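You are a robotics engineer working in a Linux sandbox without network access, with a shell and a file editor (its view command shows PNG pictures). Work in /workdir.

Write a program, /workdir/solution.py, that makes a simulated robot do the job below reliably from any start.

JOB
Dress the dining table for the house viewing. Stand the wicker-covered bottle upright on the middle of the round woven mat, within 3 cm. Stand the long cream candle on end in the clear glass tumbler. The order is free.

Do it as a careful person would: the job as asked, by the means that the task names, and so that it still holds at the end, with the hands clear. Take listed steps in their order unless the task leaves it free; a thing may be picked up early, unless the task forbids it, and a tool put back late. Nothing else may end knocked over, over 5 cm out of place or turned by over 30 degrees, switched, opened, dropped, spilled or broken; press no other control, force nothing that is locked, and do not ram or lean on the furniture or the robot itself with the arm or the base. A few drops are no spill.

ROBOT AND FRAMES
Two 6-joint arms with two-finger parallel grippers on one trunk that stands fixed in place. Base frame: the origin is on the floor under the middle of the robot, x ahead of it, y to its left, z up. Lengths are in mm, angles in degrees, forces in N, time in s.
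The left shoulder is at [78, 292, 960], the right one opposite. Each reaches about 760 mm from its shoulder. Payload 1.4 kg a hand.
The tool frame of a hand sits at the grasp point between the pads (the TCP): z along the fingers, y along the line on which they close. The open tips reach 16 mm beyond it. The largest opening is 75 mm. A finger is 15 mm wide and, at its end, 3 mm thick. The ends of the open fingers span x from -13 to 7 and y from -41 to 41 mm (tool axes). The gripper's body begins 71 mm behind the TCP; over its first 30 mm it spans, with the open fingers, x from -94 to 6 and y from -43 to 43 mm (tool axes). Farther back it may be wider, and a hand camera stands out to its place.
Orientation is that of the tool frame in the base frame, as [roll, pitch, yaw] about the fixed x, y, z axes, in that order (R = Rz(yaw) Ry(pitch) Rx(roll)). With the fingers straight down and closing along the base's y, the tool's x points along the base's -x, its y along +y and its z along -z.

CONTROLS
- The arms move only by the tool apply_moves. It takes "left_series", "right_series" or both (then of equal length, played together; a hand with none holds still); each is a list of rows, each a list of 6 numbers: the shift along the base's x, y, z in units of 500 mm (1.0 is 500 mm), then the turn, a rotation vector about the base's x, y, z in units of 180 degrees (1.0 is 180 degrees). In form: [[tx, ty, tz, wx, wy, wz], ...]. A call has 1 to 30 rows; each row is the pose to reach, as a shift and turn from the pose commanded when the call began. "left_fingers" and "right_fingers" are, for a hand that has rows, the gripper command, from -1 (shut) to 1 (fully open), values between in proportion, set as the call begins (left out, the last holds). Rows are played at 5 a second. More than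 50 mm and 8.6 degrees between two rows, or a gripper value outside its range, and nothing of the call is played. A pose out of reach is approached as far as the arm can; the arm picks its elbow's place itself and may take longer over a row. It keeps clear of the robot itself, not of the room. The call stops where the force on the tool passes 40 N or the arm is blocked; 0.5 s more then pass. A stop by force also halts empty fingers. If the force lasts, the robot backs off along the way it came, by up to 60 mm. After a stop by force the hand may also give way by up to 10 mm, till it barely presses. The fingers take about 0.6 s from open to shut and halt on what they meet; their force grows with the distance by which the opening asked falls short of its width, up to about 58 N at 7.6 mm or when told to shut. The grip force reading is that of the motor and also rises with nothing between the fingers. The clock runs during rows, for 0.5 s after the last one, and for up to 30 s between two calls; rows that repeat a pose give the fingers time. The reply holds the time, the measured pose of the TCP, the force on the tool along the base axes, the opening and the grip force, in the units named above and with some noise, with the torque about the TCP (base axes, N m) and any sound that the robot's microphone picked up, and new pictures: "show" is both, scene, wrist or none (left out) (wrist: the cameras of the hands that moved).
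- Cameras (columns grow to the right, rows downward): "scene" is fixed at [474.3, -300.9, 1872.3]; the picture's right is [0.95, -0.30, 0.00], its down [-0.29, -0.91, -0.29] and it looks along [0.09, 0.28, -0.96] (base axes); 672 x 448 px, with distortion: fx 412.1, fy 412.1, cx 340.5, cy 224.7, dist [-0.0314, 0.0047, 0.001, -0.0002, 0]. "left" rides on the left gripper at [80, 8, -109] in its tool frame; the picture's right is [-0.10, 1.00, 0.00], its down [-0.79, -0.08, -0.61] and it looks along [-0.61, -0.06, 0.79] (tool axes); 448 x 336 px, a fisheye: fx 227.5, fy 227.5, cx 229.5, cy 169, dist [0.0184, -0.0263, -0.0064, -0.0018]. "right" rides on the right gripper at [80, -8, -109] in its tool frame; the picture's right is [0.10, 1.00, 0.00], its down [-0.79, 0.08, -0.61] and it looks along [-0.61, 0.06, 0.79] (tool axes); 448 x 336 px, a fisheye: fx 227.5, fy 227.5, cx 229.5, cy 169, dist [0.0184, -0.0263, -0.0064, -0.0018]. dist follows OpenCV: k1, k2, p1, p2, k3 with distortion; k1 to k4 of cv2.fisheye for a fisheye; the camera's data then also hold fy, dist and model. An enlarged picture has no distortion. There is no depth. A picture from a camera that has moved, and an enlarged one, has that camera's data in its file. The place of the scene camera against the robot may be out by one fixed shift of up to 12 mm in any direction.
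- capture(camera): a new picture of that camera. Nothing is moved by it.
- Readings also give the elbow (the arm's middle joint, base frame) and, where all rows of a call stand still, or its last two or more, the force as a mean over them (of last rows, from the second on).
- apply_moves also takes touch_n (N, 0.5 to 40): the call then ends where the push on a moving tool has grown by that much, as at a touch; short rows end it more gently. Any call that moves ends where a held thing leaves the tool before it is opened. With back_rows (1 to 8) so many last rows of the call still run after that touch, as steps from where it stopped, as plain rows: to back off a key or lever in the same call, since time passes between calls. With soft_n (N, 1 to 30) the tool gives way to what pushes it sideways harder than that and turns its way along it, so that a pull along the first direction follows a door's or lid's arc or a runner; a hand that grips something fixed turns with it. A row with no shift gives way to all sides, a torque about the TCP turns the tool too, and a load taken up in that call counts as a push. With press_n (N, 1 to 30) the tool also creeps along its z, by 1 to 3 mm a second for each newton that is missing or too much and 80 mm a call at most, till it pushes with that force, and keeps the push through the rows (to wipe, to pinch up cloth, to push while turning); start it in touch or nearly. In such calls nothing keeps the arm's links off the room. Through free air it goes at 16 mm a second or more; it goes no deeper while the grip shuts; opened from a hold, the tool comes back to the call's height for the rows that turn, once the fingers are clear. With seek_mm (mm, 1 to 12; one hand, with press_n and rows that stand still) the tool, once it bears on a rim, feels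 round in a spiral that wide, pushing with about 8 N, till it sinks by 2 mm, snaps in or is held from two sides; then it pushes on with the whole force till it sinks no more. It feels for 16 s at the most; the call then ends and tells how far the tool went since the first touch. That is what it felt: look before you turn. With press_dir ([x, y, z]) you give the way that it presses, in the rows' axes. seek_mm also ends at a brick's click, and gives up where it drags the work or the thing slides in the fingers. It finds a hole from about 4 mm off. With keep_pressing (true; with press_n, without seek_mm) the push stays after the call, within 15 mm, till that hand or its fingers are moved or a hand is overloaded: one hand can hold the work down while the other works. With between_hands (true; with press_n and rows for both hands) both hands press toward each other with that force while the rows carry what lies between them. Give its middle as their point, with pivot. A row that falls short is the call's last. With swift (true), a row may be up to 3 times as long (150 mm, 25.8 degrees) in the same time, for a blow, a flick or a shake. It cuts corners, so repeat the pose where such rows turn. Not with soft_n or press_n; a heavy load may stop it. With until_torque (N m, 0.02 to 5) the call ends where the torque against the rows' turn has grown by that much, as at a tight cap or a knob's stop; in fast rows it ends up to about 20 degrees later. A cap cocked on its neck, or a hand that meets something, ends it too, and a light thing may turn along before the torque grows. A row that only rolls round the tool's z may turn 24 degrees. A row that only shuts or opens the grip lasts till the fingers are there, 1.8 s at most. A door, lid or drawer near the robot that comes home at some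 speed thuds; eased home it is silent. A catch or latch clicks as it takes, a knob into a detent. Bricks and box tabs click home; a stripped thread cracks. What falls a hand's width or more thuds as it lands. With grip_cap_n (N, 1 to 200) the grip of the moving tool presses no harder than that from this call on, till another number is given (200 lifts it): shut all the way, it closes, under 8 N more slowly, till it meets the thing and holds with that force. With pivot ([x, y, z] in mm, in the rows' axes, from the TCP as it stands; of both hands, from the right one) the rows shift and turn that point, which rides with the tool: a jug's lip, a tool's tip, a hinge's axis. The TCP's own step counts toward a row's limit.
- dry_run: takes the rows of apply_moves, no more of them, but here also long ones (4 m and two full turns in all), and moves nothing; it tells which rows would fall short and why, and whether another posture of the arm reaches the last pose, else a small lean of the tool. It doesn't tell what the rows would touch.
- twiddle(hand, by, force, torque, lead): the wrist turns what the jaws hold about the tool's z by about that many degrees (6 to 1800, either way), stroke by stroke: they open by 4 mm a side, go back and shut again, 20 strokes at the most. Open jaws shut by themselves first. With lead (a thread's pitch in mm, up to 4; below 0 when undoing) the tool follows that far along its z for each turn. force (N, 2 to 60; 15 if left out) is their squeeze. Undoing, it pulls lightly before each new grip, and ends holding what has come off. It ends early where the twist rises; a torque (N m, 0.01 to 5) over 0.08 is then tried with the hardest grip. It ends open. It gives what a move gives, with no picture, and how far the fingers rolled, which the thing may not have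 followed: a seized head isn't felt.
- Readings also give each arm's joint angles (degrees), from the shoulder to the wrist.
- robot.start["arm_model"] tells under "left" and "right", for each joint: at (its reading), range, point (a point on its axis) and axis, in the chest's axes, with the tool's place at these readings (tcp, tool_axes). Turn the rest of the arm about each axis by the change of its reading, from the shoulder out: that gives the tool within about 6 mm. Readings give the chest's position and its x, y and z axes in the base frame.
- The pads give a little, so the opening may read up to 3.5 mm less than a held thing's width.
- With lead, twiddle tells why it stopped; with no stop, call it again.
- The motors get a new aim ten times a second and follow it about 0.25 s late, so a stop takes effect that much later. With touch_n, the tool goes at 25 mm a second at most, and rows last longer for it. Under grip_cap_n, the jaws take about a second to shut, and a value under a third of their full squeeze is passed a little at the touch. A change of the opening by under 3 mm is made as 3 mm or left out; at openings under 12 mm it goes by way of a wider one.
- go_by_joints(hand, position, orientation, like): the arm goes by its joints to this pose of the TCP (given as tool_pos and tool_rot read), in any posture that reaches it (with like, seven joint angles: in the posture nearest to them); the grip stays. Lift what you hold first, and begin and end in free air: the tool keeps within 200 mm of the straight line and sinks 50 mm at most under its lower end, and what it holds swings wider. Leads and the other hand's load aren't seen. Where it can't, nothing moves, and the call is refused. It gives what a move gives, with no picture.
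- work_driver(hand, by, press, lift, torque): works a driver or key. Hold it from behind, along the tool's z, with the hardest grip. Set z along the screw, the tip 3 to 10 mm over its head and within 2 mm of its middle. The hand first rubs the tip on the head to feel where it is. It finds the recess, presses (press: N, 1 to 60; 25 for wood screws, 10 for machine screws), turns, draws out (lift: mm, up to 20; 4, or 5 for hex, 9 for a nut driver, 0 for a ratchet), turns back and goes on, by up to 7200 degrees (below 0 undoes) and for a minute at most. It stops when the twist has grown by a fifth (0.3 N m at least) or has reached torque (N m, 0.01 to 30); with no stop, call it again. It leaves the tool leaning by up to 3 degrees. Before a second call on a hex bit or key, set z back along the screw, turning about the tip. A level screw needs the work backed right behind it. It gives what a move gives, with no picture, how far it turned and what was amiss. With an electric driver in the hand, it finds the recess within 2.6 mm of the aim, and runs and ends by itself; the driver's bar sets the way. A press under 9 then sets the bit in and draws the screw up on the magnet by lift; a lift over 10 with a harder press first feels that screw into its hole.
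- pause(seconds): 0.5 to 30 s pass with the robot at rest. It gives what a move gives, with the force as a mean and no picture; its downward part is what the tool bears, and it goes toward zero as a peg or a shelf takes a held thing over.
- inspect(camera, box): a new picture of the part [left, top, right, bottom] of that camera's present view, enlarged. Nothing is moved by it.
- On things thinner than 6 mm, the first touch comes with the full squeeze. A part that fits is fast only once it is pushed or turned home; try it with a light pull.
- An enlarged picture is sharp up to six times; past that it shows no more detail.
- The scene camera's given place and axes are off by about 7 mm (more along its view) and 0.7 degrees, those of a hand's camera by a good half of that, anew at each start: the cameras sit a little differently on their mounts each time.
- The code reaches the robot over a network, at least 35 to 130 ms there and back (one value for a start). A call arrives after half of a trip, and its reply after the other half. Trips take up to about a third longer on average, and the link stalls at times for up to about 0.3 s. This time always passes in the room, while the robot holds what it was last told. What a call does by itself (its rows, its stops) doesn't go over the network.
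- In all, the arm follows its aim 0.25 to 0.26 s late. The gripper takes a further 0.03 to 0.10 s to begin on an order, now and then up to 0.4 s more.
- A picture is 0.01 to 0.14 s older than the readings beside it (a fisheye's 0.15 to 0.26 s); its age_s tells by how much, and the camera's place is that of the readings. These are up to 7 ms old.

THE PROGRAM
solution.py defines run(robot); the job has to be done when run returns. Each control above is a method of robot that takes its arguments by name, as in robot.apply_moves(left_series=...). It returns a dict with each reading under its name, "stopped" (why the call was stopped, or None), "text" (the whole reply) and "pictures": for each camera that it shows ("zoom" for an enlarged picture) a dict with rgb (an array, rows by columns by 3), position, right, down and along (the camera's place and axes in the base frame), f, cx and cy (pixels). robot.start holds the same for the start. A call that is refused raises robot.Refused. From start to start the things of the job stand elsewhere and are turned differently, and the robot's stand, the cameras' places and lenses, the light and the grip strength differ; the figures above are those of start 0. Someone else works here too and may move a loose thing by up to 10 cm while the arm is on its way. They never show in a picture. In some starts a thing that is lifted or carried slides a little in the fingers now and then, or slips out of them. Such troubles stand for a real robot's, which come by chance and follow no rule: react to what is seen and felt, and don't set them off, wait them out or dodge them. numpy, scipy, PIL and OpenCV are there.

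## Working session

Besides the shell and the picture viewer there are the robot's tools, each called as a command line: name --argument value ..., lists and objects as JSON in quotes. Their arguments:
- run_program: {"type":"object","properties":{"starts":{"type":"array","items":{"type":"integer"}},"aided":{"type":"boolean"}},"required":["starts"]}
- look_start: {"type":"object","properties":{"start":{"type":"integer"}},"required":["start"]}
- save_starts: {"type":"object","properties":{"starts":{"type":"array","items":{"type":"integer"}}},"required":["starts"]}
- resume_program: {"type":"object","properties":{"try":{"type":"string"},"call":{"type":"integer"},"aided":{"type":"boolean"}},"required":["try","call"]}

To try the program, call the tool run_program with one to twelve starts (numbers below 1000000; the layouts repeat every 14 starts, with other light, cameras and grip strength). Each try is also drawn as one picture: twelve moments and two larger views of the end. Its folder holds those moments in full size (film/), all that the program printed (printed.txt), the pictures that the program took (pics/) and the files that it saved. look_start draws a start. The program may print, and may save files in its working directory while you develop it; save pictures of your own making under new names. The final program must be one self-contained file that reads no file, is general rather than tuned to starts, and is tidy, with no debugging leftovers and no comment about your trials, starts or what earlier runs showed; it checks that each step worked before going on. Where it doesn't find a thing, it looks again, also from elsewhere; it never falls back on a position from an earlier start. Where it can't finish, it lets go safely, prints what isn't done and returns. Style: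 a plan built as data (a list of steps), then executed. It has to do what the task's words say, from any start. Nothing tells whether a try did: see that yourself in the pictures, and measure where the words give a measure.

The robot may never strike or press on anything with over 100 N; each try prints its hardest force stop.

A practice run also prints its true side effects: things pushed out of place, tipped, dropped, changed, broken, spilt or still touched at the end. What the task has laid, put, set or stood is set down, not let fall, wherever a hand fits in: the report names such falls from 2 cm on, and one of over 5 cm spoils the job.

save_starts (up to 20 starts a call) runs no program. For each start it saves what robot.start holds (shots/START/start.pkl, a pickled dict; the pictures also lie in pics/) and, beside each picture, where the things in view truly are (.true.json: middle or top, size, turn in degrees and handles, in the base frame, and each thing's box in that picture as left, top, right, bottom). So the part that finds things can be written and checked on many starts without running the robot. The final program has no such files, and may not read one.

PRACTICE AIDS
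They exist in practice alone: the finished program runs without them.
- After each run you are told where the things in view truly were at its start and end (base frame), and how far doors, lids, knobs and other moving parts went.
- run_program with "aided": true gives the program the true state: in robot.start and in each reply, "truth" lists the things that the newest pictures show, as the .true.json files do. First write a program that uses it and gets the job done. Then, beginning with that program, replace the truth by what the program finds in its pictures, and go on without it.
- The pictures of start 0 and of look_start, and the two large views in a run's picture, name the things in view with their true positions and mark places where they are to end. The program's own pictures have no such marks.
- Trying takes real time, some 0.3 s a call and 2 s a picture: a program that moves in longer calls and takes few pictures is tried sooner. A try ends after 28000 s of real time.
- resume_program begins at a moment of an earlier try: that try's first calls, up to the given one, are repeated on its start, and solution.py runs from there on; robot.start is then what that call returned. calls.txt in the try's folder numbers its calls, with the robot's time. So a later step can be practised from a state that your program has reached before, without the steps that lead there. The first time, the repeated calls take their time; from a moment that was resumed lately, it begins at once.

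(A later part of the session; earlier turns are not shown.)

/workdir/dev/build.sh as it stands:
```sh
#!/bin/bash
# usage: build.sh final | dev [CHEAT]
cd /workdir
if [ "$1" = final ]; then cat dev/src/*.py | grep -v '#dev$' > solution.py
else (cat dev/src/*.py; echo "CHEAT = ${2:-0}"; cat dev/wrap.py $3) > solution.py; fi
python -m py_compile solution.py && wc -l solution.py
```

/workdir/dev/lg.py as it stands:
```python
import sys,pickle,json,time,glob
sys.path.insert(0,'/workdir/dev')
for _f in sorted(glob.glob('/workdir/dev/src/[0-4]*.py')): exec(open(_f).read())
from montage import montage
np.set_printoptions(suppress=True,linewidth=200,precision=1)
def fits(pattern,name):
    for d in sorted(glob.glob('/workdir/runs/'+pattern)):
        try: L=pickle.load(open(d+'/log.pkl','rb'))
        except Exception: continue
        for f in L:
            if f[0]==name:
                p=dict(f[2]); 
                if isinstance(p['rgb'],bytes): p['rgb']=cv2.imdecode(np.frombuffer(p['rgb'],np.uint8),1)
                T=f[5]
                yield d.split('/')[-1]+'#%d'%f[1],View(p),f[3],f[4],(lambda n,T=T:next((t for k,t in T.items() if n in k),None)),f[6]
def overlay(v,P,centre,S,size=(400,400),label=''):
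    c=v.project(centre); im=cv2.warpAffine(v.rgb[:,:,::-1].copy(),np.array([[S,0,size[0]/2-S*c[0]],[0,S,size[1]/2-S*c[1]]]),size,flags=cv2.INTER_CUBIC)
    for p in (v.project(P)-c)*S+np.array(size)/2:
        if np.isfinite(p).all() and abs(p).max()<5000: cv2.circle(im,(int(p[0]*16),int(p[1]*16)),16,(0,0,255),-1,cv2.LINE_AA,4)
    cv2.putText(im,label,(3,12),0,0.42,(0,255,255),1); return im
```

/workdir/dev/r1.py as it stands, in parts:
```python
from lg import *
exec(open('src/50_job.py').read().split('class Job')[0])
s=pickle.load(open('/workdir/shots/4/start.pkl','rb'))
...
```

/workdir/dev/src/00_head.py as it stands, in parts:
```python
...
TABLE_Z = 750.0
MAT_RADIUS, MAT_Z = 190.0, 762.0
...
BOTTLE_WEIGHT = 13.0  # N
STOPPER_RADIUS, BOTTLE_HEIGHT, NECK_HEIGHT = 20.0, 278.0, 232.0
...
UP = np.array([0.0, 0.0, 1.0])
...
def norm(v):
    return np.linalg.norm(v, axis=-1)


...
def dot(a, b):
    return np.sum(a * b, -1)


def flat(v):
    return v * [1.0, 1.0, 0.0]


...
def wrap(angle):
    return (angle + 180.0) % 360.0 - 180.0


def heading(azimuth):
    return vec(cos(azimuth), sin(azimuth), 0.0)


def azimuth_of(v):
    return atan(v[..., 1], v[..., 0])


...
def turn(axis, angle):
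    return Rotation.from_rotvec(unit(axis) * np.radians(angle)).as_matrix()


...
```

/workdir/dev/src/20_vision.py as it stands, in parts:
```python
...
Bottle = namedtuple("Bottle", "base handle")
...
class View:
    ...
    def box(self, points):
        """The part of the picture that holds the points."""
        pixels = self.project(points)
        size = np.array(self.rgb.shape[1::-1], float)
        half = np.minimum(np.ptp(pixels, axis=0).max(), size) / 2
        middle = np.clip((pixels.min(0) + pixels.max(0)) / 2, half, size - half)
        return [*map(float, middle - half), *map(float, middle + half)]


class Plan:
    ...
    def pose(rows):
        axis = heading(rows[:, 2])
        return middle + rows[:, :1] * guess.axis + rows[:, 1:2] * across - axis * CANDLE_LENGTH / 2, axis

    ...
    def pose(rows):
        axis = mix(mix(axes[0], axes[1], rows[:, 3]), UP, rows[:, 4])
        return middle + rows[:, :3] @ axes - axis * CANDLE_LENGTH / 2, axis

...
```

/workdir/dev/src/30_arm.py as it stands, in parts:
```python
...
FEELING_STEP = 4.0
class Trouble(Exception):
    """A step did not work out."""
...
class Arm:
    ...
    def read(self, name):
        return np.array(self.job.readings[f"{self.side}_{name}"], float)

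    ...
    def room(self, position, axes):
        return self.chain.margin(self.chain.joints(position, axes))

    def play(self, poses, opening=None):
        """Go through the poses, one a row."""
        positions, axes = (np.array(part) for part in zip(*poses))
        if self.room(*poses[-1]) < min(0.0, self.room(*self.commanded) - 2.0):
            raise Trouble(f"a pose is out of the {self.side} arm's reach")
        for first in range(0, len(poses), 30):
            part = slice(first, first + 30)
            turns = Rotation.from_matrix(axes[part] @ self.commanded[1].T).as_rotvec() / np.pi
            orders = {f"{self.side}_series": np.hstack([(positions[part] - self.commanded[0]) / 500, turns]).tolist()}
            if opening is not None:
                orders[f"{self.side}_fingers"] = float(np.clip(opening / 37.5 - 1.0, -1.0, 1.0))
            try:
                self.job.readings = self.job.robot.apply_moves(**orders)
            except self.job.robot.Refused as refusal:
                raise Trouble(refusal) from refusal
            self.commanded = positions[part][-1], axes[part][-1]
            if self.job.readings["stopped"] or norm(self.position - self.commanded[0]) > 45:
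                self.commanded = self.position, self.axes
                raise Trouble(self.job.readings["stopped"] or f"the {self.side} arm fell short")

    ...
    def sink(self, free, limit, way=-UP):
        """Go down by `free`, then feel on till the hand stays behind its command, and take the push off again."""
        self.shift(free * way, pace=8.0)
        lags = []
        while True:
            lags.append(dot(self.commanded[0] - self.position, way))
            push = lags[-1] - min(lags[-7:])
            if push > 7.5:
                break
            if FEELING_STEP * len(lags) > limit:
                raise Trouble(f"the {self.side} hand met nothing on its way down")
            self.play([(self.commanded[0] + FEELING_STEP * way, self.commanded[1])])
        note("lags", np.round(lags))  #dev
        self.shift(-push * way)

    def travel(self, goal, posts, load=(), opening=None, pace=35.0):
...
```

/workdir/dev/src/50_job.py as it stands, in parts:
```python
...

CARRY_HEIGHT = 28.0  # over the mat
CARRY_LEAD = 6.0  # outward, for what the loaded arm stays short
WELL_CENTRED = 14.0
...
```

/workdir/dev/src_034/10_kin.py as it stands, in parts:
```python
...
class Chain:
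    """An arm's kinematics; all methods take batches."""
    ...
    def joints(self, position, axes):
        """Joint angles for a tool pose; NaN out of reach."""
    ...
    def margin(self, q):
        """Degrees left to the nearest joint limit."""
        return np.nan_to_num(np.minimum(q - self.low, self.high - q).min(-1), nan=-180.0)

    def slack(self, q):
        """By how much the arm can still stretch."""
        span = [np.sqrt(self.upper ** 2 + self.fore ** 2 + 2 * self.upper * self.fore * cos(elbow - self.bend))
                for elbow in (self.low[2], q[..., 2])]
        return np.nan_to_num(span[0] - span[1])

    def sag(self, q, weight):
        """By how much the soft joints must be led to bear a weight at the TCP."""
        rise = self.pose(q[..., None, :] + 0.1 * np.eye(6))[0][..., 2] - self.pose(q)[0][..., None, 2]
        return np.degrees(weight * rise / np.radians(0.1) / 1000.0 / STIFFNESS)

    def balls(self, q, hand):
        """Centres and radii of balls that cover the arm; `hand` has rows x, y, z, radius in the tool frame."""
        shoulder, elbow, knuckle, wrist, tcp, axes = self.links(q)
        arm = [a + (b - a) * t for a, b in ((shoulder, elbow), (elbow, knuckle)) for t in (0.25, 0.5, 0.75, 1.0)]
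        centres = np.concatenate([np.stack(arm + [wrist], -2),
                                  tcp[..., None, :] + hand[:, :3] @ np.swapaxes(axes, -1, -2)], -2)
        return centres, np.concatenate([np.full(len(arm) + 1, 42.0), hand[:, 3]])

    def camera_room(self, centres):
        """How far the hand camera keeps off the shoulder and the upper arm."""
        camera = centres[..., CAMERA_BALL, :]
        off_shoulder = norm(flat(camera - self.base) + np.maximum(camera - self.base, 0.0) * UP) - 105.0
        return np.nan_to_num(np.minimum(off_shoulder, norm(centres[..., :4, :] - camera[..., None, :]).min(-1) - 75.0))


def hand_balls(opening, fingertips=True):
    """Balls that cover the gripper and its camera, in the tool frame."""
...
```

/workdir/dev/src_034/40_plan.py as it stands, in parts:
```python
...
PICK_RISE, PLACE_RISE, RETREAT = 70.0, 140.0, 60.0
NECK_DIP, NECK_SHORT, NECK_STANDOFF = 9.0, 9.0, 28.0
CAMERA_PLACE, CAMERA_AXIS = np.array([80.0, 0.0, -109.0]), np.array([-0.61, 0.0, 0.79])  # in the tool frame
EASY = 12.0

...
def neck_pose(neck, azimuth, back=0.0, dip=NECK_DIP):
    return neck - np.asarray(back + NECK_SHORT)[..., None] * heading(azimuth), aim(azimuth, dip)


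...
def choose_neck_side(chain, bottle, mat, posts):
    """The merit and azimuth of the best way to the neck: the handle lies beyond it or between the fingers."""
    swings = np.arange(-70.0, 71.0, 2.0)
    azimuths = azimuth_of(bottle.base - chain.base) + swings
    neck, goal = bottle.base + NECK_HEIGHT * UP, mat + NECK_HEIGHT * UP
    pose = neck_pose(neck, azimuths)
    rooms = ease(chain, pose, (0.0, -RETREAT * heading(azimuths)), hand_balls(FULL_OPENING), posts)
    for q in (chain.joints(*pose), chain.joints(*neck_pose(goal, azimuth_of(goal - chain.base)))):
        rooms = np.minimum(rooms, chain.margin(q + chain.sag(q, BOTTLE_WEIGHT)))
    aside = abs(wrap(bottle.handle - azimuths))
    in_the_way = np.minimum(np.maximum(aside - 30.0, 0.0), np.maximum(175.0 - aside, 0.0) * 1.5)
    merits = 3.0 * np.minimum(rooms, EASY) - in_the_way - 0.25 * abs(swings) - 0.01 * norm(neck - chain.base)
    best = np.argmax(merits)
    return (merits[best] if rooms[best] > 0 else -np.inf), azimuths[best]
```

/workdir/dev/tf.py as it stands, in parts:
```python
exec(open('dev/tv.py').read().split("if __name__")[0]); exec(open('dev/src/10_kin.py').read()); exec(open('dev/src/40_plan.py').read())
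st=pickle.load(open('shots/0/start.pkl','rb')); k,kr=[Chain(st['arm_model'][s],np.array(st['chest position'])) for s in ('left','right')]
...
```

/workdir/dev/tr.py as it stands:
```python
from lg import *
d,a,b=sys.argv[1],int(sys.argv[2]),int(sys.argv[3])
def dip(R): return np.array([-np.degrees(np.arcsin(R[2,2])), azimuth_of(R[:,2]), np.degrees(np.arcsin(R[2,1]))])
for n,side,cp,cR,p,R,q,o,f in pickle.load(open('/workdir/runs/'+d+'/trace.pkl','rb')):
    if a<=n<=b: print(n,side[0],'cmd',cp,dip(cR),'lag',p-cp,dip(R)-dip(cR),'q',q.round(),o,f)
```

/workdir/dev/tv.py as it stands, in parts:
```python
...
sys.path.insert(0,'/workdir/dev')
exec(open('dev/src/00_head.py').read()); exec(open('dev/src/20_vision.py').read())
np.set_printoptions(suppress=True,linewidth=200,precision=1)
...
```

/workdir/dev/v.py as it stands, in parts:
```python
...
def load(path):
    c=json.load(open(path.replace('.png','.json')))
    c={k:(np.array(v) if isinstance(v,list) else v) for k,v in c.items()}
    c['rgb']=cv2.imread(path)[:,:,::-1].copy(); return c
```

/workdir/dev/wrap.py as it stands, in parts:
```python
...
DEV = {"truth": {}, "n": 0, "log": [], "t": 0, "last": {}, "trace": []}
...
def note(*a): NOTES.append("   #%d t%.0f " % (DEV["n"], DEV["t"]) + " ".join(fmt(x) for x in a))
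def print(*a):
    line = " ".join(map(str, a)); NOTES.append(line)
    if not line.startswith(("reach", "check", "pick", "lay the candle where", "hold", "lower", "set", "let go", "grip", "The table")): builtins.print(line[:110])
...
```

```bash
cd /workdir/dev; python tr.py ../runs/038_start1015 37 52 | cut -c1-220; cd ..; grep -h ' lags ' runs/03[1245678]_*/notes.txt | sed 's/.*lags //' > /tmp/lags.txt; python - <<'EOF'
import numpy as np,re
L=[np.array([float(x) for x in re.findall(r'-?\d+\.?',l)]) for l in open('/tmp/lags.txt')]
print(len(L))
last2=np.array([l[-1]-l[-3] for l in L if len(l)>=3]); print('last2',np.unique(last2,return_counts=True))
for l in L:
    if len(l)>=3 and l[-1]-l[-3]<5: print('soft',l[-14:].astype(int))
n=0
for l in L:
    f=l[:-4]
    if len(f)>4 and np.abs(np.diff(f)).max()>=4: n+=1; print('noisy',l.astype(int))
    if n>12: break
EOF
```

```text
39 l cmd [ 578.9  469.9 1017.1] [ 23.9 -47.6  -2. ] lag [ 0.6 -2.3 -0.6] [ 0.4 -0.3  0.2] q [-36.  54.  50.  63.  25. 103.] 15.1 [ 1.6  2.8 -0.1]
40 l cmd [ 578.9  469.9 1013.1] [ 23.9 -47.6  -2. ] lag [ 0.6 -2.  -0.9] [ 0.4 -0.3  0.3] q [-36.  54.  51.  62.  25. 103.] 15.1 [ 2.9  3.1 -0.2]
41 l cmd [ 578.9  469.9 1009.1] [ 23.9 -47.6  -2. ] lag [ 0.6 -2.2 -0.4] [ 0.4 -0.3  0.2] q [-36.  54.  52.  61.  25. 103.] 15.1 [2.4 3.2 0.9]
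42 l cmd [ 578.9  469.9 1005.1] [ 23.9 -47.6  -2. ] lag [ 0.6 -1.6  2.7] [ 0.3 -0.3  0.1] q [-36.  54.  52.  61.  25. 103.] 15.1 [-0.6 -0.5  0.3]
43 l cmd [ 578.9  469.9 1001.1] [ 23.9 -47.6  -2. ] lag [-0.  -1.8  1. ] [ 0.4 -0.3  0.3] q [-36.  54.  53.  60.  25. 103.] 15.1 [-5.4 -6.3 -0.7]
44 l cmd [578.9 469.9 997.1] [ 23.9 -47.6  -2. ] lag [-0.9 -2.6 -2.6] [ 0.4 -0.4  0.5] q [-36.  54.  55.  58.  25. 103.] 15.1 [ 1.9  2.1 -0.3]
45 l cmd [578.9 469.9 993.1] [ 23.9 -47.6  -2. ] lag [-0.2 -2.  -0.3] [ 0.4 -0.2  0.2] q [-36.  54.  55.  58.  25. 103.] 15.1 [0.4 1.2 0.2]
46 l cmd [578.9 469.9 989.1] [ 23.9 -47.6  -2. ] lag [ 0.7 -2.6  2.2] [ 0.3 -0.3 -0. ] q [-36.  54.  56.  57.  25. 103.] 15.1 [-0.4  1.2  1.5]
47 l cmd [578.9 469.9 985.1] [ 23.9 -47.6  -2. ] lag [ 0.1 -1.5  4.2] [ 0.3 -0.  -0. ] q [-36.  54.  56.  56.  25. 103.] 15.1 [0.8 2.4 0.7]
48 l cmd [578.9 469.9 981.1] [ 23.9 -47.6  -2. ] lag [ 0.7 -0.5  4.6] [ 0.3 -0.  -0.2] q [-36.  54.  56.  56.  25. 103.] 15.1 [-1.3 -0.4  0.8]
49 l cmd [578.9 469.9 977.1] [ 23.9 -47.6  -2. ] lag [ 0.1 -1.3  3.4] [ 0.3 -0.1 -0. ] q [-36.  54.  57.  55.  25. 103.] 15.1 [1.  2.8 0.8]
50 l cmd [578.9 469.9 973.1] [ 23.9 -47.6  -2. ] lag [ 0.3 -0.6  6. ] [ 0.3  0.1 -0.2] q [-36.  54.  57.  54.  25. 103.] 15.1 [ 0.4 -0.3  1.3]
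51 l cmd [578.9 469.9 981.7] [ 23.9 -47.6  -2. ] lag [-0.2 -0.9 -2.7] [ 0.3 -0.1  0.2] q [-36.  54.  57.  55.  25. 103.] 15.1 [-4.5 -7.  -0.6]
52 l cmd [ 578.9  469.9 1026.7] [ 23.9 -47.6  -2. ] lag [ 0.8 -1.8 -8.7] [ 0.4 -0.6  1.1] q [-36.  54.  49.  64.  25. 103.] 15.1 [-2.9 -2.3 -2.4]
202
last2 (array([1., 5., 6., 7., 8.]), array([ 2, 14, 17, 97, 72]))
soft [-7 -6 -5 -4 -1  0  1  1]
soft [-1 -1  0  3  1 -3  0  2  4  5  3  6]
noisy [-1 -1  0  3  1 -3  0  2  4  5  3  6]
```

```bash
cd /workdir; cat > dev/u21.py <<'EOF'
import sys, pickle, glob
exec(''.join(open(f).read() for f in sorted(glob.glob('/workdir/dev/src/*.py'))))
np.set_printoptions(suppress=True, precision=0, linewidth=220)
st = pickle.load(open(sorted(glob.glob('/workdir/shots/*/start.pkl'))[0], 'rb'))
ch = {s: Chain(st['arm_model'][s], np.array(st['chest position'])) for s in ('left','right')}
b = Bottle(np.array([437.7,-330.2,750.]), 324.0); mat=np.array([533.4,15.3,762.]); posts=[(495,508,41,842)]
for s,c in ch.items():
    print(s, choose_neck_side(c,b,mat,posts), c.upper, c.fore, c.tool)
    sw=np.arange(-70.,71,10); az=azimuth_of(b.base-c.base)+sw; neck=b.base+NECK_HEIGHT*UP; pose=neck_pose(neck,az)
    print(az)
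    for shift in (0.0,-RETREAT*heading(az), 40*UP):
        q=c.joints(pose[0]+shift,pose[1]); ce,ra=c.balls(q,hand_balls(75.))
        print(' margin',c.margin(q),'slack',c.slack(q),'cam',c.camera_room(ce))
    q=c.joints(*pose); print(' sagged',c.margin(q+c.sag(q,13.)))
    print(q[7])
EOF
python dev/u21.py
```

```text
left (np.float64(28.649535184765522), np.float64(-59.06432897651417)) 264.04226934337606 252.2314809852252 [ 44.  -0. 166.]
[-129. -119. -109.  -99.  -89.  -79.  -69.  -59.  -49.  -39.  -29.  -19.   -9.    1.   11.]
 margin [-180. -180. -180. -180. -180.   18.   26.   28.   26.   18. -180. -180. -180. -180. -180.] slack [ 0.  0.  0.  0.  0. 15. 24. 28. 24. 15.  0.  0.  0.  0.  0.] cam [  0.   0.   0.   0.   0. 310. 318. 320. 318. 310.   0.   0.   0.   0.   0.]
 margin [-180. -180. -180.   17.   38.   49.   55.   57.   55.   49.   38.   17. -180. -180. -180.] slack [ 0.  0.  0. 13. 43. 67. 81. 86. 81. 67. 44. 13.  0.  0.  0.] cam [  0.   0.   0. 303. 322. 331. 336. 338. 336. 331. 322. 303.   0.   0.   0.]
 margin [-180. -180. -180. -180. -180.    8.   18.   21.   18.    8. -180. -180. -180. -180. -180.] slack [ 0.  0.  0.  0.  0.  5. 14. 18. 14.  5.  0.  0.  0.  0.  0.] cam [  0.   0.   0.   0.   0. 292. 303. 306. 303. 292.   0.   0.   0.   0.   0.]
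 sagged [-180. -180. -180. -180. -180.   14.   22.   24.   22.   14. -180. -180. -180. -180. -180.]
[ 59.  59.  53. -13.  90.  -0.]
right (np.float64(27.27144883113232), np.float64(-22.571509542236598)) 264.0112497603086 252.2497373635897 [ 44.  -0. 166.]
[-75. -65. -55. -45. -35. -25. -15.  -5.   5.  15.  25.  35.  45.  55.  65.]
 margin [-5. -0.  7. 18. 25. 20. 18. 17. 18. 20. 25. 18.  7. -0. -5.] slack [106. 193. 260. 297. 323. 341. 352. 356. 352. 341. 323. 297. 260. 193. 106.] cam [239. 227. 203. 180. 161. 145. 135. 132. 135. 145. 161. 180. 203. 227. 239.]
 margin [-32.  -8.  -0.   7.  20.  13.   9.   8.   9.  13.  20.   7.  -0.  -8. -32.] slack [ 82. 130. 221. 300. 344. 373. 390. 395. 390. 373. 344. 300. 221. 130.  82.] cam [220. 223. 188. 154. 123.  96.  78.  72.  78.  96. 123. 154. 188. 223. 220.]
 margin [-13.  -0.   7.  18.  31.  27.  24.  23.  24.  27.  31.  18.   7.  -0. -13.] slack [ 89. 171. 238. 273. 297. 314. 324. 328. 324. 314. 297. 273. 238. 171.  89.] cam [225. 227. 203. 180. 161. 145. 135. 132. 135. 145. 161. 180. 203. 227. 225.]
 sagged [ -9. -11.   1.  15.  28.  24.  22.  21.  22.  24.  28.  15.   1. -11.  -9.]
[ -5. -19. 158. -40.  90.   0.]
```

```bash
cd /workdir; grep -h 'bottle side left' runs/03*/notes.txt | wc -l; python - <<'EOF'
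def sub(f, a, b, n=1):
    p='dev/src/'+f; s=open(p).read(); assert s.count(a)==n,(f,a,s.count(a)); open(p,'w').write(s.replace(a,b))
sub('30_arm.py','''        lags = []
        while True:
            lags.append(dot(self.commanded[0] - self.position, way))
            push = lags[-1] - min(lags[-7:])
            if push > 7.5:
                break
            if FEELING_STEP * len(lags) > limit:
                raise Trouble(f"the {self.side} hand met nothing on its way down")
            self.play([(self.commanded[0] + FEELING_STEP * way, self.commanded[1])])
        note("lags", np.round(lags))  #dev
        self.shift(-push * way)
''','''        lags = [dot(self.commanded[0] - self.position, way)] * 2
        for _ in range(int(limit / FEELING_STEP)):
            self.play([(self.commanded[0] + FEELING_STEP * way, self.commanded[1])])
            lags.append(dot(self.commanded[0] - self.position, way))
            push, halted = lags[-1] - sorted(lags[-8:])[1], lags[-1] - lags[-3] > FEELING_STEP
            if push > (7.2 if halted else 12.0):
                note("lags", np.round(lags))  #dev
                self.shift(-push * way)
                return
        raise Trouble(f"the {self.side} hand met nothing on its way down")
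''')
sub('30_arm.py','''        if self.room(*poses[-1]) < min(0.0, self.room(*self.commanded) - 2.0):''',
 '''        if np.isnan(positions).any() or self.room(*poses[-1]) < min(0.0, self.room(*self.commanded) - 2.0):''')
sub('40_plan.py','''NECK_DIP, NECK_SHORT, NECK_STANDOFF = 9.0, 9.0, 28.0
''','''NECK_DIP, NECK_SHORT, NECK_STANDOFF = 9.0, 9.0, 28.0
CARRY_HEIGHT = 28.0  # of the bottle over the mat
''')
sub('50_job.py','''CARRY_HEIGHT = 28.0  # over the mat
''','')
sub('40_plan.py','''    for q in (chain.joints(*pose), chain.joints(*neck_pose(goal, azimuth_of(goal - chain.base)))):
        rooms = np.minimum(rooms, chain.margin(q + chain.sag(q, BOTTLE_WEIGHT)))
''','''    for (position, axes), rise in product((pose, neck_pose(goal, azimuth_of(goal - chain.base))), (0.0, CARRY_HEIGHT)):
        q = chain.joints(position + rise * UP, axes)
        loaded = q + chain.sag(q, BOTTLE_WEIGHT)
        rooms = np.minimum(rooms, np.minimum(chain.margin(loaded), chain.slack(loaded) - 25.0))
''')
sub('40_plan.py','''    merits = 3.0 * np.minimum(rooms, EASY) - in_the_way - 0.25 * abs(swings) - 0.01 * norm(neck - chain.base)
''','''    stretch = max(norm(point - chain.base) for point in (neck, goal))
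    merits = 3.0 * np.minimum(rooms, EASY) - in_the_way - 0.25 * abs(swings) - 0.05 * stretch
''')
sub('20_vision.py','''        half = np.minimum(np.ptp(pixels, axis=0).max(), size) / 2
''','''        half = np.minimum(max(np.ptp(pixels, axis=0).max(), 30.0), size) / 2
''')
EOF
cat > dev/u22.py <<'EOF'
# the bottle's plan and carry path for believed places that are off and things that were moved
import sys, pickle, glob, json, collections
exec(''.join(open(f).read() for f in sorted(glob.glob('/workdir/dev/src/*.py'))))
np.set_printoptions(suppress=True, precision=0, linewidth=220)
rng=np.random.default_rng(1)
for L in range(14):
    st = pickle.load(open('/workdir/shots/%d/start.pkl'%L, 'rb'))
    ch = {s: Chain(st['arm_model'][s], np.array(st['chest position'])) for s in ('left','right')}
    tr = json.load(open(glob.glob('/workdir/shots/%d/pics/*scene.true.json'%L)[0]))['things']
    T = lambda k: flat(np.array(next(t for t in tr if k in t['name'])['centre'], float))
    out=collections.Counter(); worst=[]
    for i in range(300):
        e=flat(rng.normal(0,14,3)); mv=heading(rng.uniform(0,360))*rng.uniform(40,100)
        b=T('demi')+e+TABLE_Z*UP+mv*(i%3==1); mat=T('seagrass')+e+MAT_Z*UP+mv*(i%3==2)
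        if b[0]<T('seagrass')[0]-160: continue
        bo=Bottle(b,rng.uniform(0,360)); posts=[(*T('tumbler')[:2],41,842)]
        (merit,az),s=max(((choose_neck_side(ch[s],bo,mat,posts),s) for s in ch),key=lambda o:o[0])
        if merit==-np.inf: out['none']+=1; worst.append((b,mat)); continue
        c=ch[s]; start,axes=neck_pose(b-e+NECK_HEIGHT*UP+rng.normal(0,10,3)+15*UP,az)
        way=flat(mat-b); swing=np.clip(wrap(azimuth_of(start+way-c.base)-az),-80,80)
        m=min(c.margin((lambda q:q+c.sag(q,13.))(c.joints(start+t*way+h*UP,turn(UP,t*swing)@axes))) for t in np.linspace(0,1,7) for h in (0,40))
        out[s+(' ok' if m>0 else ' nan' if m<-170 else ' limit')]+=1
        if m<=0: worst.append((b,mat,az,m))
    print(L,dict(out),worst[:2])
EOF
python dev/u22.py 2>&1 | cut -c1-330
```

```text
4
0 {'right ok': 298, 'right limit': 1, 'none': 1} [(array([ 679., -382.,  750.]), array([592., -48., 762.]), np.float64(-57.53885802857077), np.float64(-0.6413650712097017)), (array([ 672., -317.,  750.]), array([714.,  27., 762.]))]
1 {'right ok': 251, 'left ok': 18, 'left nan': 2} [(array([ 496., -264.,  750.]), array([531.,  55., 762.]), np.float64(-56.29782528494982), np.float64(-180.0)), (array([ 411., -316.,  750.]), array([586.,  37., 762.]), np.float64(-60.29777589263842), np.float64(-180.0))]
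2 {'right ok': 278, 'left ok': 20, 'left nan': 2} [(array([ 462., -282.,  750.]), array([369.,  80., 762.]), np.float64(-59.36022039873464), np.float64(-180.0)), (array([ 487., -269.,  750.]), array([431.,  29., 762.]), np.float64(-53.11716339612318), np.float64(-180.0))]
3 {'right ok': 279, 'left ok': 9, 'left nan': 1} [(array([ 451., -293.,  750.]), array([541.,  55., 762.]), np.float64(-56.61701187819437), np.float64(-180.0))]
4 {'right ok': 280, 'left ok': 1} []
5 {'right ok': 298, 'left ok': 2} []
6 {'right ok': 298, 'left ok': 2} []
7 {'right ok': 299} []
8 {'right ok': 287, 'left ok': 13} []
9 {'right ok': 284} []
10 {'right ok': 299, 'left ok': 1} []
11 {'right ok': 300} []
12 {'right ok': 275, 'left ok': 16, 'left nan': 4, 'left limit': 1} [(array([ 401., -326.,  750.]), array([474., -18., 762.]), np.float64(-67.39526415466923), np.float64(-180.0)), (array([ 397., -335.,  750.]), array([470., -27., 762.]), np.float64(-66.0365503576516), np.float64(-180.0))]
13 {'right ok': 281, 'left ok': 17, 'left limit': 2} [(array([ 446., -300.,  750.]), array([454.,  95., 762.]), np.float64(-65.27313641895088), np.float64(-1.1012401523293178)), (array([ 410., -328.,  750.]), array([469.,  73., 762.]), np.float64(-66.84233424590579), np.float64(-1.733052950608947))]
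```

```bash
cd /workdir; for d in runs/03[1-8]_*; do [ -f $d/notes.txt ] && grep -h 'bottle side' $d/notes.txt | awk -v d=$d '{split(d,a,"start"); printf "L%d %s az %.0f aside %.0f n%d\n", a[2]%14, $5,$6,$8,NR}'; done | sort -V | awk '{k=$1; s[k]=s[k]" | "substr($2,1,1)$4"/"$6(($7=="n1")?"":"*")} END{for(k in s) print k, s[k]}' | sort -V; cat dev/x_side.py | head -30; python - <<'EOF'
import sys, pickle, glob, json, collections
exec(''.join(open(f).read() for f in sorted(glob.glob('/workdir/dev/src/*.py'))))
np.set_printoptions(suppress=True, precision=0, linewidth=220)
st = pickle.load(open('/workdir/shots/0/start.pkl', 'rb'))
ch = {s: Chain(st['arm_model'][s], np.array(st['chest position'])) for s in ('left','right')}
H=np.arange(0,181,10.)
print('       ',H)
for b in ((410,-340),(450,-390),(500,-300),(550,-340),(600,-380),(650,-340)):
    b=np.array([*b,750.]); mat=np.array([541,-42,762.]); c=ch['right']; a0=azimuth_of(b-c.base)
    r=[choose_neck_side(c,Bottle(b,a0+h),mat,[]) for h in H]
    print(b[:2],'aside',np.array([wrap(a0+h-x[1]) for h,x in zip(H,r)]))
    print('          swing',np.array([x[1]-a0 for x in r]))
EOF
```

```text
L0  | r1/-175 | r4/-175 | r4/-175* | r4/-176 | r7/-175 | r32/-176*
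L1  | r7/176 | r8/175 | r11/175* | r12/174 | r12/174 | r12/174 | r12/174* | r12/174* | r29/178* | r29/178*
L2  | r1/-175 | r3/-177 | r3/-177* | r4/-175 | r5/-176 | r10/176 | r10/-175* | r14/-176* | r34/-178*
L3  | l-59/23 | r-20/-10 | r-20/-13 | r-21/-12 | r-22/-14 | r-26/-10
L4  | r2/-29 | r-27/-3 | r-28/-5 | r-30/3 | r-33/0* | r-33/-3
L5  | r5/-176 | r5/-176 | r5/-176 | r6/-177
L6  | r2/-176 | r3/-177 | r5/-176
L7  | r-8/11* | r-10/10 | r-10/13 | r-10/13 | r-10/13
L8  | r1/-175 | r1/-175 | r1/-175 | r1/-175* | r7/-175 | r7/-175* | r10/176 | r35/-176* | r52/-175*
L9  | r21/51 | r22/50 | r23/49
L10  | l-62/179 | r22/176* | r25/176* | r-51/168 | r-53/170 | r-55/172*
L11  | r2/-176* | r4/-175 | r4/-175 | r4/-175* | r5/-176 | r8/-176
L12  | r6/15 | r16/2 | r17/1 | r19/2 | r19/-1* | r20/-5* | r31/2* | r33/-6* | r-12/27*
L13  | l-34/-11* | l-34/-11* | r28/-175* | r31/-175 | r31/-175 | r31/-175 | r31/-175* | r32/-176* | r41/-179* | r-21/-27 | r-22/-23
# side view of the neck grip from the left hand
class Done(Exception): pass
_reach = reach_for_bottle
SIDE = {}
def side_view(job):
    neck = job.place("bottle").base + NECK_HEIGHT * UP
    v = job.arms[0].look(); return v, job.zoom(v, drum(SIDE.get("neck", neck) - 20 * heading(0.0), 75.0, (-50.0, 50.0)))
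def reach_for_bottle(job, arm, azimuth):
    left = job.arms[0]; neck = job.place("bottle").base + NECK_HEIGHT * UP
    best = None
    for dx, dy, az, dip in product((0, -40, -80, -120, -160), (220, 260, 300), (-90, -80, -70), (20, 30)):
        q = left.chain.joints(neck + vec(dx, dy, 15), aim(float(az), float(dip)))
        m = min(left.chain.margin(q), 10) - 0.03 * abs(dx) - 0.01 * dy
        if best is None or m > best[0]: best = m, q
    left.travel(best[1], job.posts())
    n = sight_neck(job, left, neck, True); n = sight_neck(job, left, n.point)
    SIDE.update(neck=n.point, up=n.up, az=azimuth)
    _reach(job, arm, azimuth)
_grip = grip_bottle
def grip_bottle(job, arm):
    _grip(job, arm)
    v, z = side_view(job)
    n, up, h = SIDE["neck"], SIDE["up"], heading(SIDE["az"])
    h = unit(h - dot(h, up) * up); y = np.cross(up, h)
    a, b = np.meshgrid(np.arange(50, -110, -0.3), np.arange(55, -45, -0.3))
    im = np.nan_to_num(np.exp(z.colour(n + a[..., None] * h + b[..., None] * up + 21 * y)) - 10)
    im = (im * 1.8).clip(0, 255).astype(np.uint8)[:, :, ::-1].copy()
    for k in range(-100, 51, 10): im[::5, int((50 - k) / 0.3)] = (0, 255, 255) if k == 0 else (0, 0, 255)
    for k in range(-40, 51, 10): im[int((55 - k) / 0.3), ::5] = (0, 255, 255) if k == 0 else (0, 0, 255)
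    cv2.imwrite("side.png", im)
        [  0.  10.  20.  30.  40.  50.  60.  70.  80.  90. 100. 110. 120. 130. 140. 150. 160. 170. 180.]
[ 410. -340.] aside [  24.  -14.   -4.    6.   16.   26.   30.   38.   48.   58.   68.   78.  152.  162.  172.  176. -176. -174. -180.]
          swing [-24.  24.  24.  24.  24.  24.  30.  32.  32.  32.  32.  32. -32. -32. -32. -26. -24. -16.   0.]
[ 450. -390.] aside [  10.   20.   30.   18.   28.   30.   30.   32.   42.   52.   62.  148.  158.  168.  176.  176.  176. -180. -180.]
          swing [-10. -10. -10.  12.  12.  20.  30.  38.  38.  38.  38. -38. -38. -38. -36. -26. -16. -10.   0.]
[ 500. -300.] aside [   0.   10.   20.   30.   30.   30.   30.   30.   40.   50.   60.  150.  160.  170.  176.  176.  176.  176. -180.]
          swing [  0.   0.   0.   0.  10.  20.  30.  40.  40.  40.  40. -40. -40. -40. -36. -26. -16.  -6.   0.]
[ 550. -340.] aside [   0.   10.   20.   30.   30.   30.   30.   30.   36.   46.   56.  154.  164.  174.  176.  176.  176.  176. -180.]
          swing [  0.   0.   0.   0.  10.  20.  30.  40.  44.  44.  44. -44. -44. -44. -36. -26. -16.  -6.   0.]
[ 600. -380.] aside [   0.   10.   20.   30.   30.   30.   30.   30.   34.   44.   54.  156.  166.  176.  176.  176.  176.  176. -180.]
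          swing [  0.   0.   0.   0.  10.  20.  30.  40.  46.  46.  46. -46. -46. -46. -36. -26. -16.  -6.   0.]
[ 650. -340.] aside [   0.   10.   20.   30.   30.   30.   30.   30.   32.   42.   52.  158.  168.  176.  176.  176.  176.  176. -180.]
          swing [  0.   0.   0.   0.  10.  20.  30.  40.  48.  48.  48. -48. -48. -46. -36. -26. -16.  -6.   0.]
```

```bash
cd /workdir; python - <<'EOF'
def sub(f, a, b, n=1):
    p='dev/src/'+f; s=open(p).read(); assert s.count(a)==n,(f,a,s.count(a)); open(p,'w').write(s.replace(a,b))
sub('40_plan.py','''    for (position, axes), rise in product((pose, neck_pose(goal, azimuth_of(goal - chain.base))), (0.0, CARRY_HEIGHT)):
        q = chain.joints(position + rise * UP, axes)
        loaded = q + chain.sag(q, BOTTLE_WEIGHT)
        rooms = np.minimum(rooms, np.minimum(chain.margin(loaded), chain.slack(loaded) - 25.0))
''','''    strain = 0.0
    for (position, axes), rise in product((pose, neck_pose(goal, azimuth_of(goal - chain.base))), (0.0, CARRY_HEIGHT)):
        q = chain.joints(position + rise * UP, axes)
        loaded = q + chain.sag(q, BOTTLE_WEIGHT)
        rooms, strain = np.minimum(rooms, chain.margin(loaded)), np.maximum(strain, 2.0 * (60.0 - chain.slack(loaded)))
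''')
sub('40_plan.py','''    stretch = max(norm(point - chain.base) for point in (neck, goal))
    merits = 3.0 * np.minimum(rooms, EASY) - in_the_way - 0.25 * abs(swings) - 0.05 * stretch
''','''    merits = 3.0 * np.minimum(rooms, EASY) - in_the_way - strain - 0.25 * abs(swings) - 0.02 * norm(neck - chain.base)
''')
EOF
python dev/u22.py 2>&1 | cut -c1-250
cat > dev/x_aside.py <<'EOF'
# the first reach for the bottle comes with the handle in the way
_choose = choose_neck_side
FORCED = {"n": 0}
def choose_neck_side(chain, bottle, mat, posts):
    merit, azimuth = _choose(chain, bottle, mat, posts)
    if chain.base[1] < 0 and FORCED["n"] == 0:
        FORCED["n"] = 1
        job = DEV["job"]; k = int(abs(job.robot.start["left_tool_pos"][0]) * 10 + abs(job.robot.start["right_tool_pos"][1]) * 10)
        a0 = azimuth_of(bottle.base - chain.base)
        asides = [a for a in (62.0, 70.0, 78.0, 148.0, 155.0, -62.0, -70.0, -78.0, -148.0, -155.0) if abs(wrap(bottle.handle - a - a0)) < (44 if bottle.base[0] > 470 else 36)]
        if asides:
            a = asides[k % len(asides)]; builtins.print("ASIDE", a)
            return 100.0, wrap(bottle.handle - a)
    return merit, azimuth
EOF
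dev/build.sh dev 1 dev/x_aside.py
```

```text
0 {'right ok': 300} []
1 {'right ok': 254, 'left ok': 10} []
2 {'right ok': 285, 'left ok': 15} []
3 {'right ok': 288, 'left ok': 1} []
4 {'right ok': 281} []
5 {'right ok': 300} []
6 {'right ok': 300} []
7 {'right ok': 299} []
8 {'right ok': 292, 'left ok': 8} []
9 {'right ok': 285} []
10 {'right ok': 300} []
11 {'right ok': 300} []
12 {'right ok': 292, 'left ok': 7} []
13 {'right ok': 295, 'left ok': 5} []
1594 solution.py
```

run_program --starts '[168,173,174,176,177,178,179,180,191,194,205,181]' --aided true

```text
start 168: the program ran to its end; ended at 83 s after 48 calls; force stops 0; side effects: none; picture: runs/039_start168/film.png
truly, at the start (base frame, mm): wicker demijohn middle [649.0, -340.0, 883.0], turned -90.0 degrees; round seagrass mat middle [607.0, -44.0, 759.0], turned -90.0 degrees; dinner candle middle [643.0, 356.0, 761.0], turned 73.0 degrees; tumbler middle [515.0, 302.0, 796.0], turned 102.0 degrees; green stopper middle [650.0, -340.0, 1014.0], turned -90.0 degrees; woven place mat middle [631.0, -11.0, 753.0], its own corners [[483.0, -226.0, 753.0], [788.0, -226.0, 753.0], [769.0, 205.0, 753.0], [463.0, 187.0, 753.0]], 97% lying open
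truly, at the end (base frame, mm): wicker demijohn middle [607.0, -42.0, 895.0], turned -82.0 degrees; round seagrass mat middle [606.0, -42.0, 759.0], turned -89.0 degrees; dinner candle middle [643.0, 356.0, 761.0], turned 73.0 degrees; tumbler middle [515.0, 302.0, 796.0], turned 102.0 degrees
ASIDE 155.0

start 173: the program ran to its end; ended at 50 s after 30 calls; force stops 0; side effects: none; picture: runs/039_start173/film.png
truly, at the start (base frame, mm): wicker demijohn middle [549.0, -340.0, 883.0], turned -90.0 degrees; round seagrass mat middle [541.0, -42.0, 759.0], turned -91.0 degrees; dinner candle middle [554.0, 273.0, 761.0], turned 10.0 degrees; tumbler middle [500.0, 385.0, 796.0], turned -145.0 degrees; green stopper middle [550.0, -340.0, 1014.0], turned -90.0 degrees; woven place mat middle [548.0, -25.0, 752.0], its own corners [[409.0, -253.0, 753.0], [686.0, -234.0, 753.0], [690.0, 196.0, 753.0], [382.0, 169.0, 753.0]], 94% lying open
truly, at the end (base frame, mm): wicker demijohn middle [536.0, -44.0, 895.0], turned -52.0 degrees; round seagrass mat middle [543.0, -42.0, 759.0], turned -91.0 degrees; dinner candle middle [554.0, 273.0, 761.0], turned 10.0 degrees; tumbler middle [500.0, 385.0, 796.0], turned -145.0 degrees; green stopper middle [537.0, -43.0, 1026.0], turned -52.0 degrees
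ASIDE -155.0

start 174: the program ran to its end; ended at 47 s after 27 calls; force stops 0; side effects: none; picture: runs/039_start174/film.png
truly, at the start (base frame, mm): wicker demijohn middle [499.0, -340.0, 883.0], turned -90.0 degrees; round seagrass mat middle [491.0, -42.0, 759.0], turned -91.0 degrees; dinner candle middle [342.0, 303.0, 761.0], turned -131.0 degrees; tumbler middle [496.0, 371.0, 796.0], turned 25.0 degrees; green stopper middle [500.0, -340.0, 1014.0], turned -90.0 degrees; woven place mat middle [498.0, -25.0, 752.0], its own corners [[359.0, -253.0, 753.0], [636.0, -234.0, 753.0], [640.0, 196.0, 753.0], [332.0, 169.0, 753.0]], 94% lying open
truly, at the end (base frame, mm): wicker demijohn middle [493.0, -41.0, 895.0], turned -56.0 degrees; round seagrass mat middle [492.0, -42.0, 759.0], turned -91.0 degrees; dinner candle middle [342.0, 303.0, 761.0], turned -131.0 degrees; tumbler middle [496.0, 371.0, 796.0], turned 25.0 degrees; green stopper middle [494.0, -41.0, 1027.0], turned -56.0 degrees
ASIDE -155.0

start 176: the program ran to its end; ended at 97 s after 68 calls; force stops 1, the hardest at 40 N; side effects: none; picture: runs/039_start176/film.png
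truly, at the start (base frame, mm): wicker demijohn middle [499.0, -290.0, 883.0], turned -90.0 degrees; round seagrass mat middle [491.0, 8.0, 759.0], turned -91.0 degrees; dinner candle middle [422.0, 403.0, 761.0], turned 177.0 degrees; tumbler middle [479.0, 510.0, 796.0], turned -86.0 degrees; green stopper middle [500.0, -290.0, 1014.0], turned -90.0 degrees; woven place mat middle [498.0, 25.0, 752.0], its own corners [[359.0, -203.0, 753.0], [636.0, -184.0, 753.0], [640.0, 246.0, 753.0], [332.0, 219.0, 753.0]], 94% lying open
truly, at the end (base frame, mm): wicker demijohn middle [493.0, -9.0, 895.0], turned -137.0 degrees; round seagrass mat middle [491.0, -5.0, 759.0], turned -84.0 degrees; dinner candle middle [422.0, 403.0, 761.0], turned 177.0 degrees; tumbler middle [479.0, 510.0, 796.0], turned -86.0 degrees; green stopper middle [493.0, -10.0, 1027.0], turned -137.0 degrees
ASIDE 148.0
trouble: stopped in row 2 (right hand): the force on the tool passed its limit at 40 N (the readings are from

start 177: the program ran to its end; ended at 47 s after 28 calls; force stops 0; side effects: none; picture: runs/039_start177/film.png
truly, at the start (base frame, mm): wicker demijohn middle [447.0, -392.0, 883.0], turned 152.0 degrees; round seagrass mat middle [541.0, -42.0, 759.0], turned -91.0 degrees; dinner candle middle [493.0, 290.0, 761.0], turned -176.0 degrees; tumbler middle [535.0, 403.0, 796.0], turned -79.0 degrees; green stopper middle [446.0, -393.0, 1014.0], turned 152.0 degrees; padded stool middle [115.0, -625.0, 331.0], turned -98.0 degrees; woven place mat middle [548.0, -24.0, 752.0], its own corners [[408.0, -252.0, 753.0], [689.0, -232.0, 753.0], [689.0, 198.0, 753.0], [382.0, 169.0, 753.0]], 94% lying open
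truly, at the end (base frame, mm): wicker demijohn middle [545.0, -35.0, 895.0], turned 176.0 degrees; round seagrass mat middle [542.0, -40.0, 759.0], turned -91.0 degrees; dinner candle middle [493.0, 290.0, 761.0], turned -176.0 degrees; tumbler middle [535.0, 403.0, 796.0], turned -79.0 degrees; green stopper middle [545.0, -36.0, 1027.0], turned 176.0 degrees
ASIDE 70.0

start 178: the program ran to its end; ended at 89 s after 55 calls; force stops 0; side effects: none; picture: runs/039_start178/film.png
truly, at the start (base frame, mm): wicker demijohn middle [488.0, -390.0, 883.0], turned -163.0 degrees; round seagrass mat middle [503.0, -47.0, 759.0], turned 88.0 degrees; dinner candle middle [575.0, 237.0, 761.0], turned 6.0 degrees; tumbler middle [460.0, 372.0, 796.0], turned -10.0 degrees; green stopper middle [488.0, -391.0, 1014.0], turned -163.0 degrees; padded stool middle [165.0, -625.0, 331.0], turned -98.0 degrees
truly, at the end (base frame, mm): wicker demijohn middle [498.0, -48.0, 895.0], turned -73.0 degrees; round seagrass mat middle [504.0, -45.0, 759.0], turned 88.0 degrees; dinner candle middle [575.0, 237.0, 761.0], turned 6.0 degrees; tumbler middle [460.0, 372.0, 796.0], turned -10.0 degrees; green stopper middle [500.0, -48.0, 1026.0], turned -73.0 degrees
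ASIDE 155.0

start 179: the program ran to its end; ended at 48 s after 30 calls; force stops 0; side effects: none; picture: runs/039_start179/film.png
truly, at the start (base frame, mm): wicker demijohn middle [599.0, -340.0, 883.0], turned -90.0 degrees; round seagrass mat middle [591.0, -42.0, 759.0], turned -91.0 degrees; dinner candle middle [474.0, 343.0, 761.0], turned -1.0 degrees; tumbler middle [504.0, 460.0, 796.0], turned -6.0 degrees; green stopper middle [600.0, -340.0, 1014.0], turned -90.0 degrees; padded stool middle [165.0, -625.0, 331.0], turned -98.0 degrees
truly, at the end (base frame, mm): wicker demijohn middle [587.0, -45.0, 895.0], turned -95.0 degrees; round seagrass mat middle [591.0, -42.0, 759.0], turned -91.0 degrees; dinner candle middle [474.0, 343.0, 761.0], turned -1.0 degrees; tumbler middle [504.0, 460.0, 796.0], turned -6.0 degrees; green stopper middle [588.0, -46.0, 1027.0], turned -95.0 degrees
ASIDE 155.0

start 180: the program ran to its end; ended at 47 s after 28 calls; force stops 0; side effects: none; picture: runs/039_start180/film.png
truly, at the start (base frame, mm): wicker demijohn middle [418.0, -350.0, 883.0], turned 98.0 degrees; round seagrass mat middle [491.0, -42.0, 759.0], turned -91.0 degrees; dinner candle middle [448.0, 293.0, 761.0], turned -3.0 degrees; tumbler middle [375.0, 449.0, 796.0], turned -81.0 degrees; green stopper middle [417.0, -350.0, 1014.0], turned 98.0 degrees; woven place mat middle [498.0, -25.0, 752.0], its own corners [[359.0, -253.0, 753.0], [636.0, -234.0, 753.0], [640.0, 196.0, 753.0], [332.0, 169.0, 753.0]], 94% lying open
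truly, at the end (base frame, mm): wicker demijohn middle [494.0, -36.0, 895.0], turned 166.0 degrees; round seagrass mat middle [488.0, -35.0, 759.0], turned -92.0 degrees; dinner candle middle [448.0, 293.0, 761.0], turned -3.0 degrees; tumbler middle [375.0, 449.0, 796.0], turned -81.0 degrees; green stopper middle [493.0, -37.0, 1027.0], turned 166.0 degrees
ASIDE 62.0

start 191: the program ran to its end; ended at 81 s after 49 calls; force stops 0; side effects: none; picture: runs/039_start191/film.png
truly, at the start (base frame, mm): wicker demijohn middle [447.0, -392.0, 883.0], turned 152.0 degrees; round seagrass mat middle [541.0, -42.0, 759.0], turned -91.0 degrees; dinner candle middle [493.0, 290.0, 761.0], turned -176.0 degrees; tumbler middle [535.0, 403.0, 796.0], turned -79.0 degrees; green stopper middle [446.0, -393.0, 1014.0], turned 152.0 degrees; padded stool middle [115.0, -625.0, 331.0], turned -98.0 degrees; woven place mat middle [548.0, -24.0, 752.0], its own corners [[408.0, -252.0, 753.0], [689.0, -232.0, 753.0], [689.0, 198.0, 753.0], [382.0, 169.0, 753.0]], 94% lying open
truly, at the end (base frame, mm): wicker demijohn middle [543.0, -40.0, 895.0], turned 135.0 degrees; round seagrass mat middle [545.0, -37.0, 759.0], turned -91.0 degrees; dinner candle middle [493.0, 290.0, 761.0], turned -176.0 degrees; tumbler middle [535.0, 403.0, 796.0], turned -79.0 degrees; green stopper middle [542.0, -40.0, 1027.0], turned 135.0 degrees
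ASIDE 62.0

start 194: the program ran to its end; ended at 45 s after 28 calls; force stops 0; side effects: none; picture: runs/039_start194/film.png
truly, at the start (base frame, mm): wicker demijohn middle [418.0, -350.0, 883.0], turned 98.0 degrees; round seagrass mat middle [491.0, -42.0, 759.0], turned -91.0 degrees; dinner candle middle [448.0, 293.0, 761.0], turned -3.0 degrees; tumbler middle [375.0, 449.0, 796.0], turned -81.0 degrees; green stopper middle [417.0, -350.0, 1014.0], turned 98.0 degrees; woven place mat middle [498.0, -25.0, 752.0], its own corners [[359.0, -253.0, 753.0], [636.0, -234.0, 753.0], [640.0, 196.0, 753.0], [332.0, 169.0, 753.0]], 94% lying open
truly, at the end (base frame, mm): wicker demijohn middle [489.0, -44.0, 895.0], turned 111.0 degrees; round seagrass mat middle [492.0, -42.0, 759.0], turned -91.0 degrees; dinner candle middle [448.0, 293.0, 761.0], turned -3.0 degrees; tumbler middle [375.0, 449.0, 796.0], turned -81.0 degrees; green stopper middle [488.0, -45.0, 1027.0], turned 111.0 degrees

start 205: the program ran to its end; ended at 49 s after 30 calls; force stops 0; side effects: none; picture: runs/039_start205/film.png
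truly, at the start (base frame, mm): wicker demijohn middle [447.0, -392.0, 883.0], turned 152.0 degrees; round seagrass mat middle [541.0, -42.0, 759.0], turned -91.0 degrees; dinner candle middle [493.0, 290.0, 761.0], turned -176.0 degrees; tumbler middle [535.0, 403.0, 796.0], turned -79.0 degrees; green stopper middle [446.0, -393.0, 1014.0], turned 152.0 degrees; padded stool middle [115.0, -625.0, 331.0], turned -98.0 degrees; woven place mat middle [548.0, -24.0, 752.0], its own corners [[408.0, -252.0, 753.0], [689.0, -232.0, 753.0], [689.0, 198.0, 753.0], [382.0, 169.0, 753.0]], 94% lying open
truly, at the end (base frame, mm): wicker demijohn middle [542.0, -44.0, 895.0], turned 164.0 degrees; round seagrass mat middle [541.0, -42.0, 759.0], turned -91.0 degrees; dinner candle middle [493.0, 290.0, 761.0], turned -176.0 degrees; tumbler middle [535.0, 403.0, 796.0], turned -79.0 degrees; green stopper middle [542.0, -45.0, 1027.0], turned 164.0 degrees
ASIDE 62.0

start 181: the program ran to its end; ended at 51 s after 33 calls; force stops 0; side effects: none; picture: runs/039_start181/film.png
truly, at the start (base frame, mm): wicker demijohn middle [452.0, -325.0, 883.0], turned -63.0 degrees; round seagrass mat middle [460.0, 70.0, 759.0], turned 179.0 degrees; dinner candle middle [386.0, 319.0, 761.0], turned -25.0 degrees; tumbler middle [505.0, 493.0, 796.0], turned -79.0 degrees; green stopper middle [453.0, -325.0, 1014.0], turned -63.0 degrees
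truly, at the end (base frame, mm): wicker demijohn middle [459.0, 74.0, 895.0], turned -52.0 degrees; round seagrass mat middle [461.0, 69.0, 759.0], turned 179.0 degrees; dinner candle middle [386.0, 319.0, 761.0], turned -25.0 degrees; tumbler middle [505.0, 493.0, 796.0], turned -79.0 degrees; green stopper middle [460.0, 75.0, 1026.0], turned -52.0 degrees
ASIDE -70.0
```

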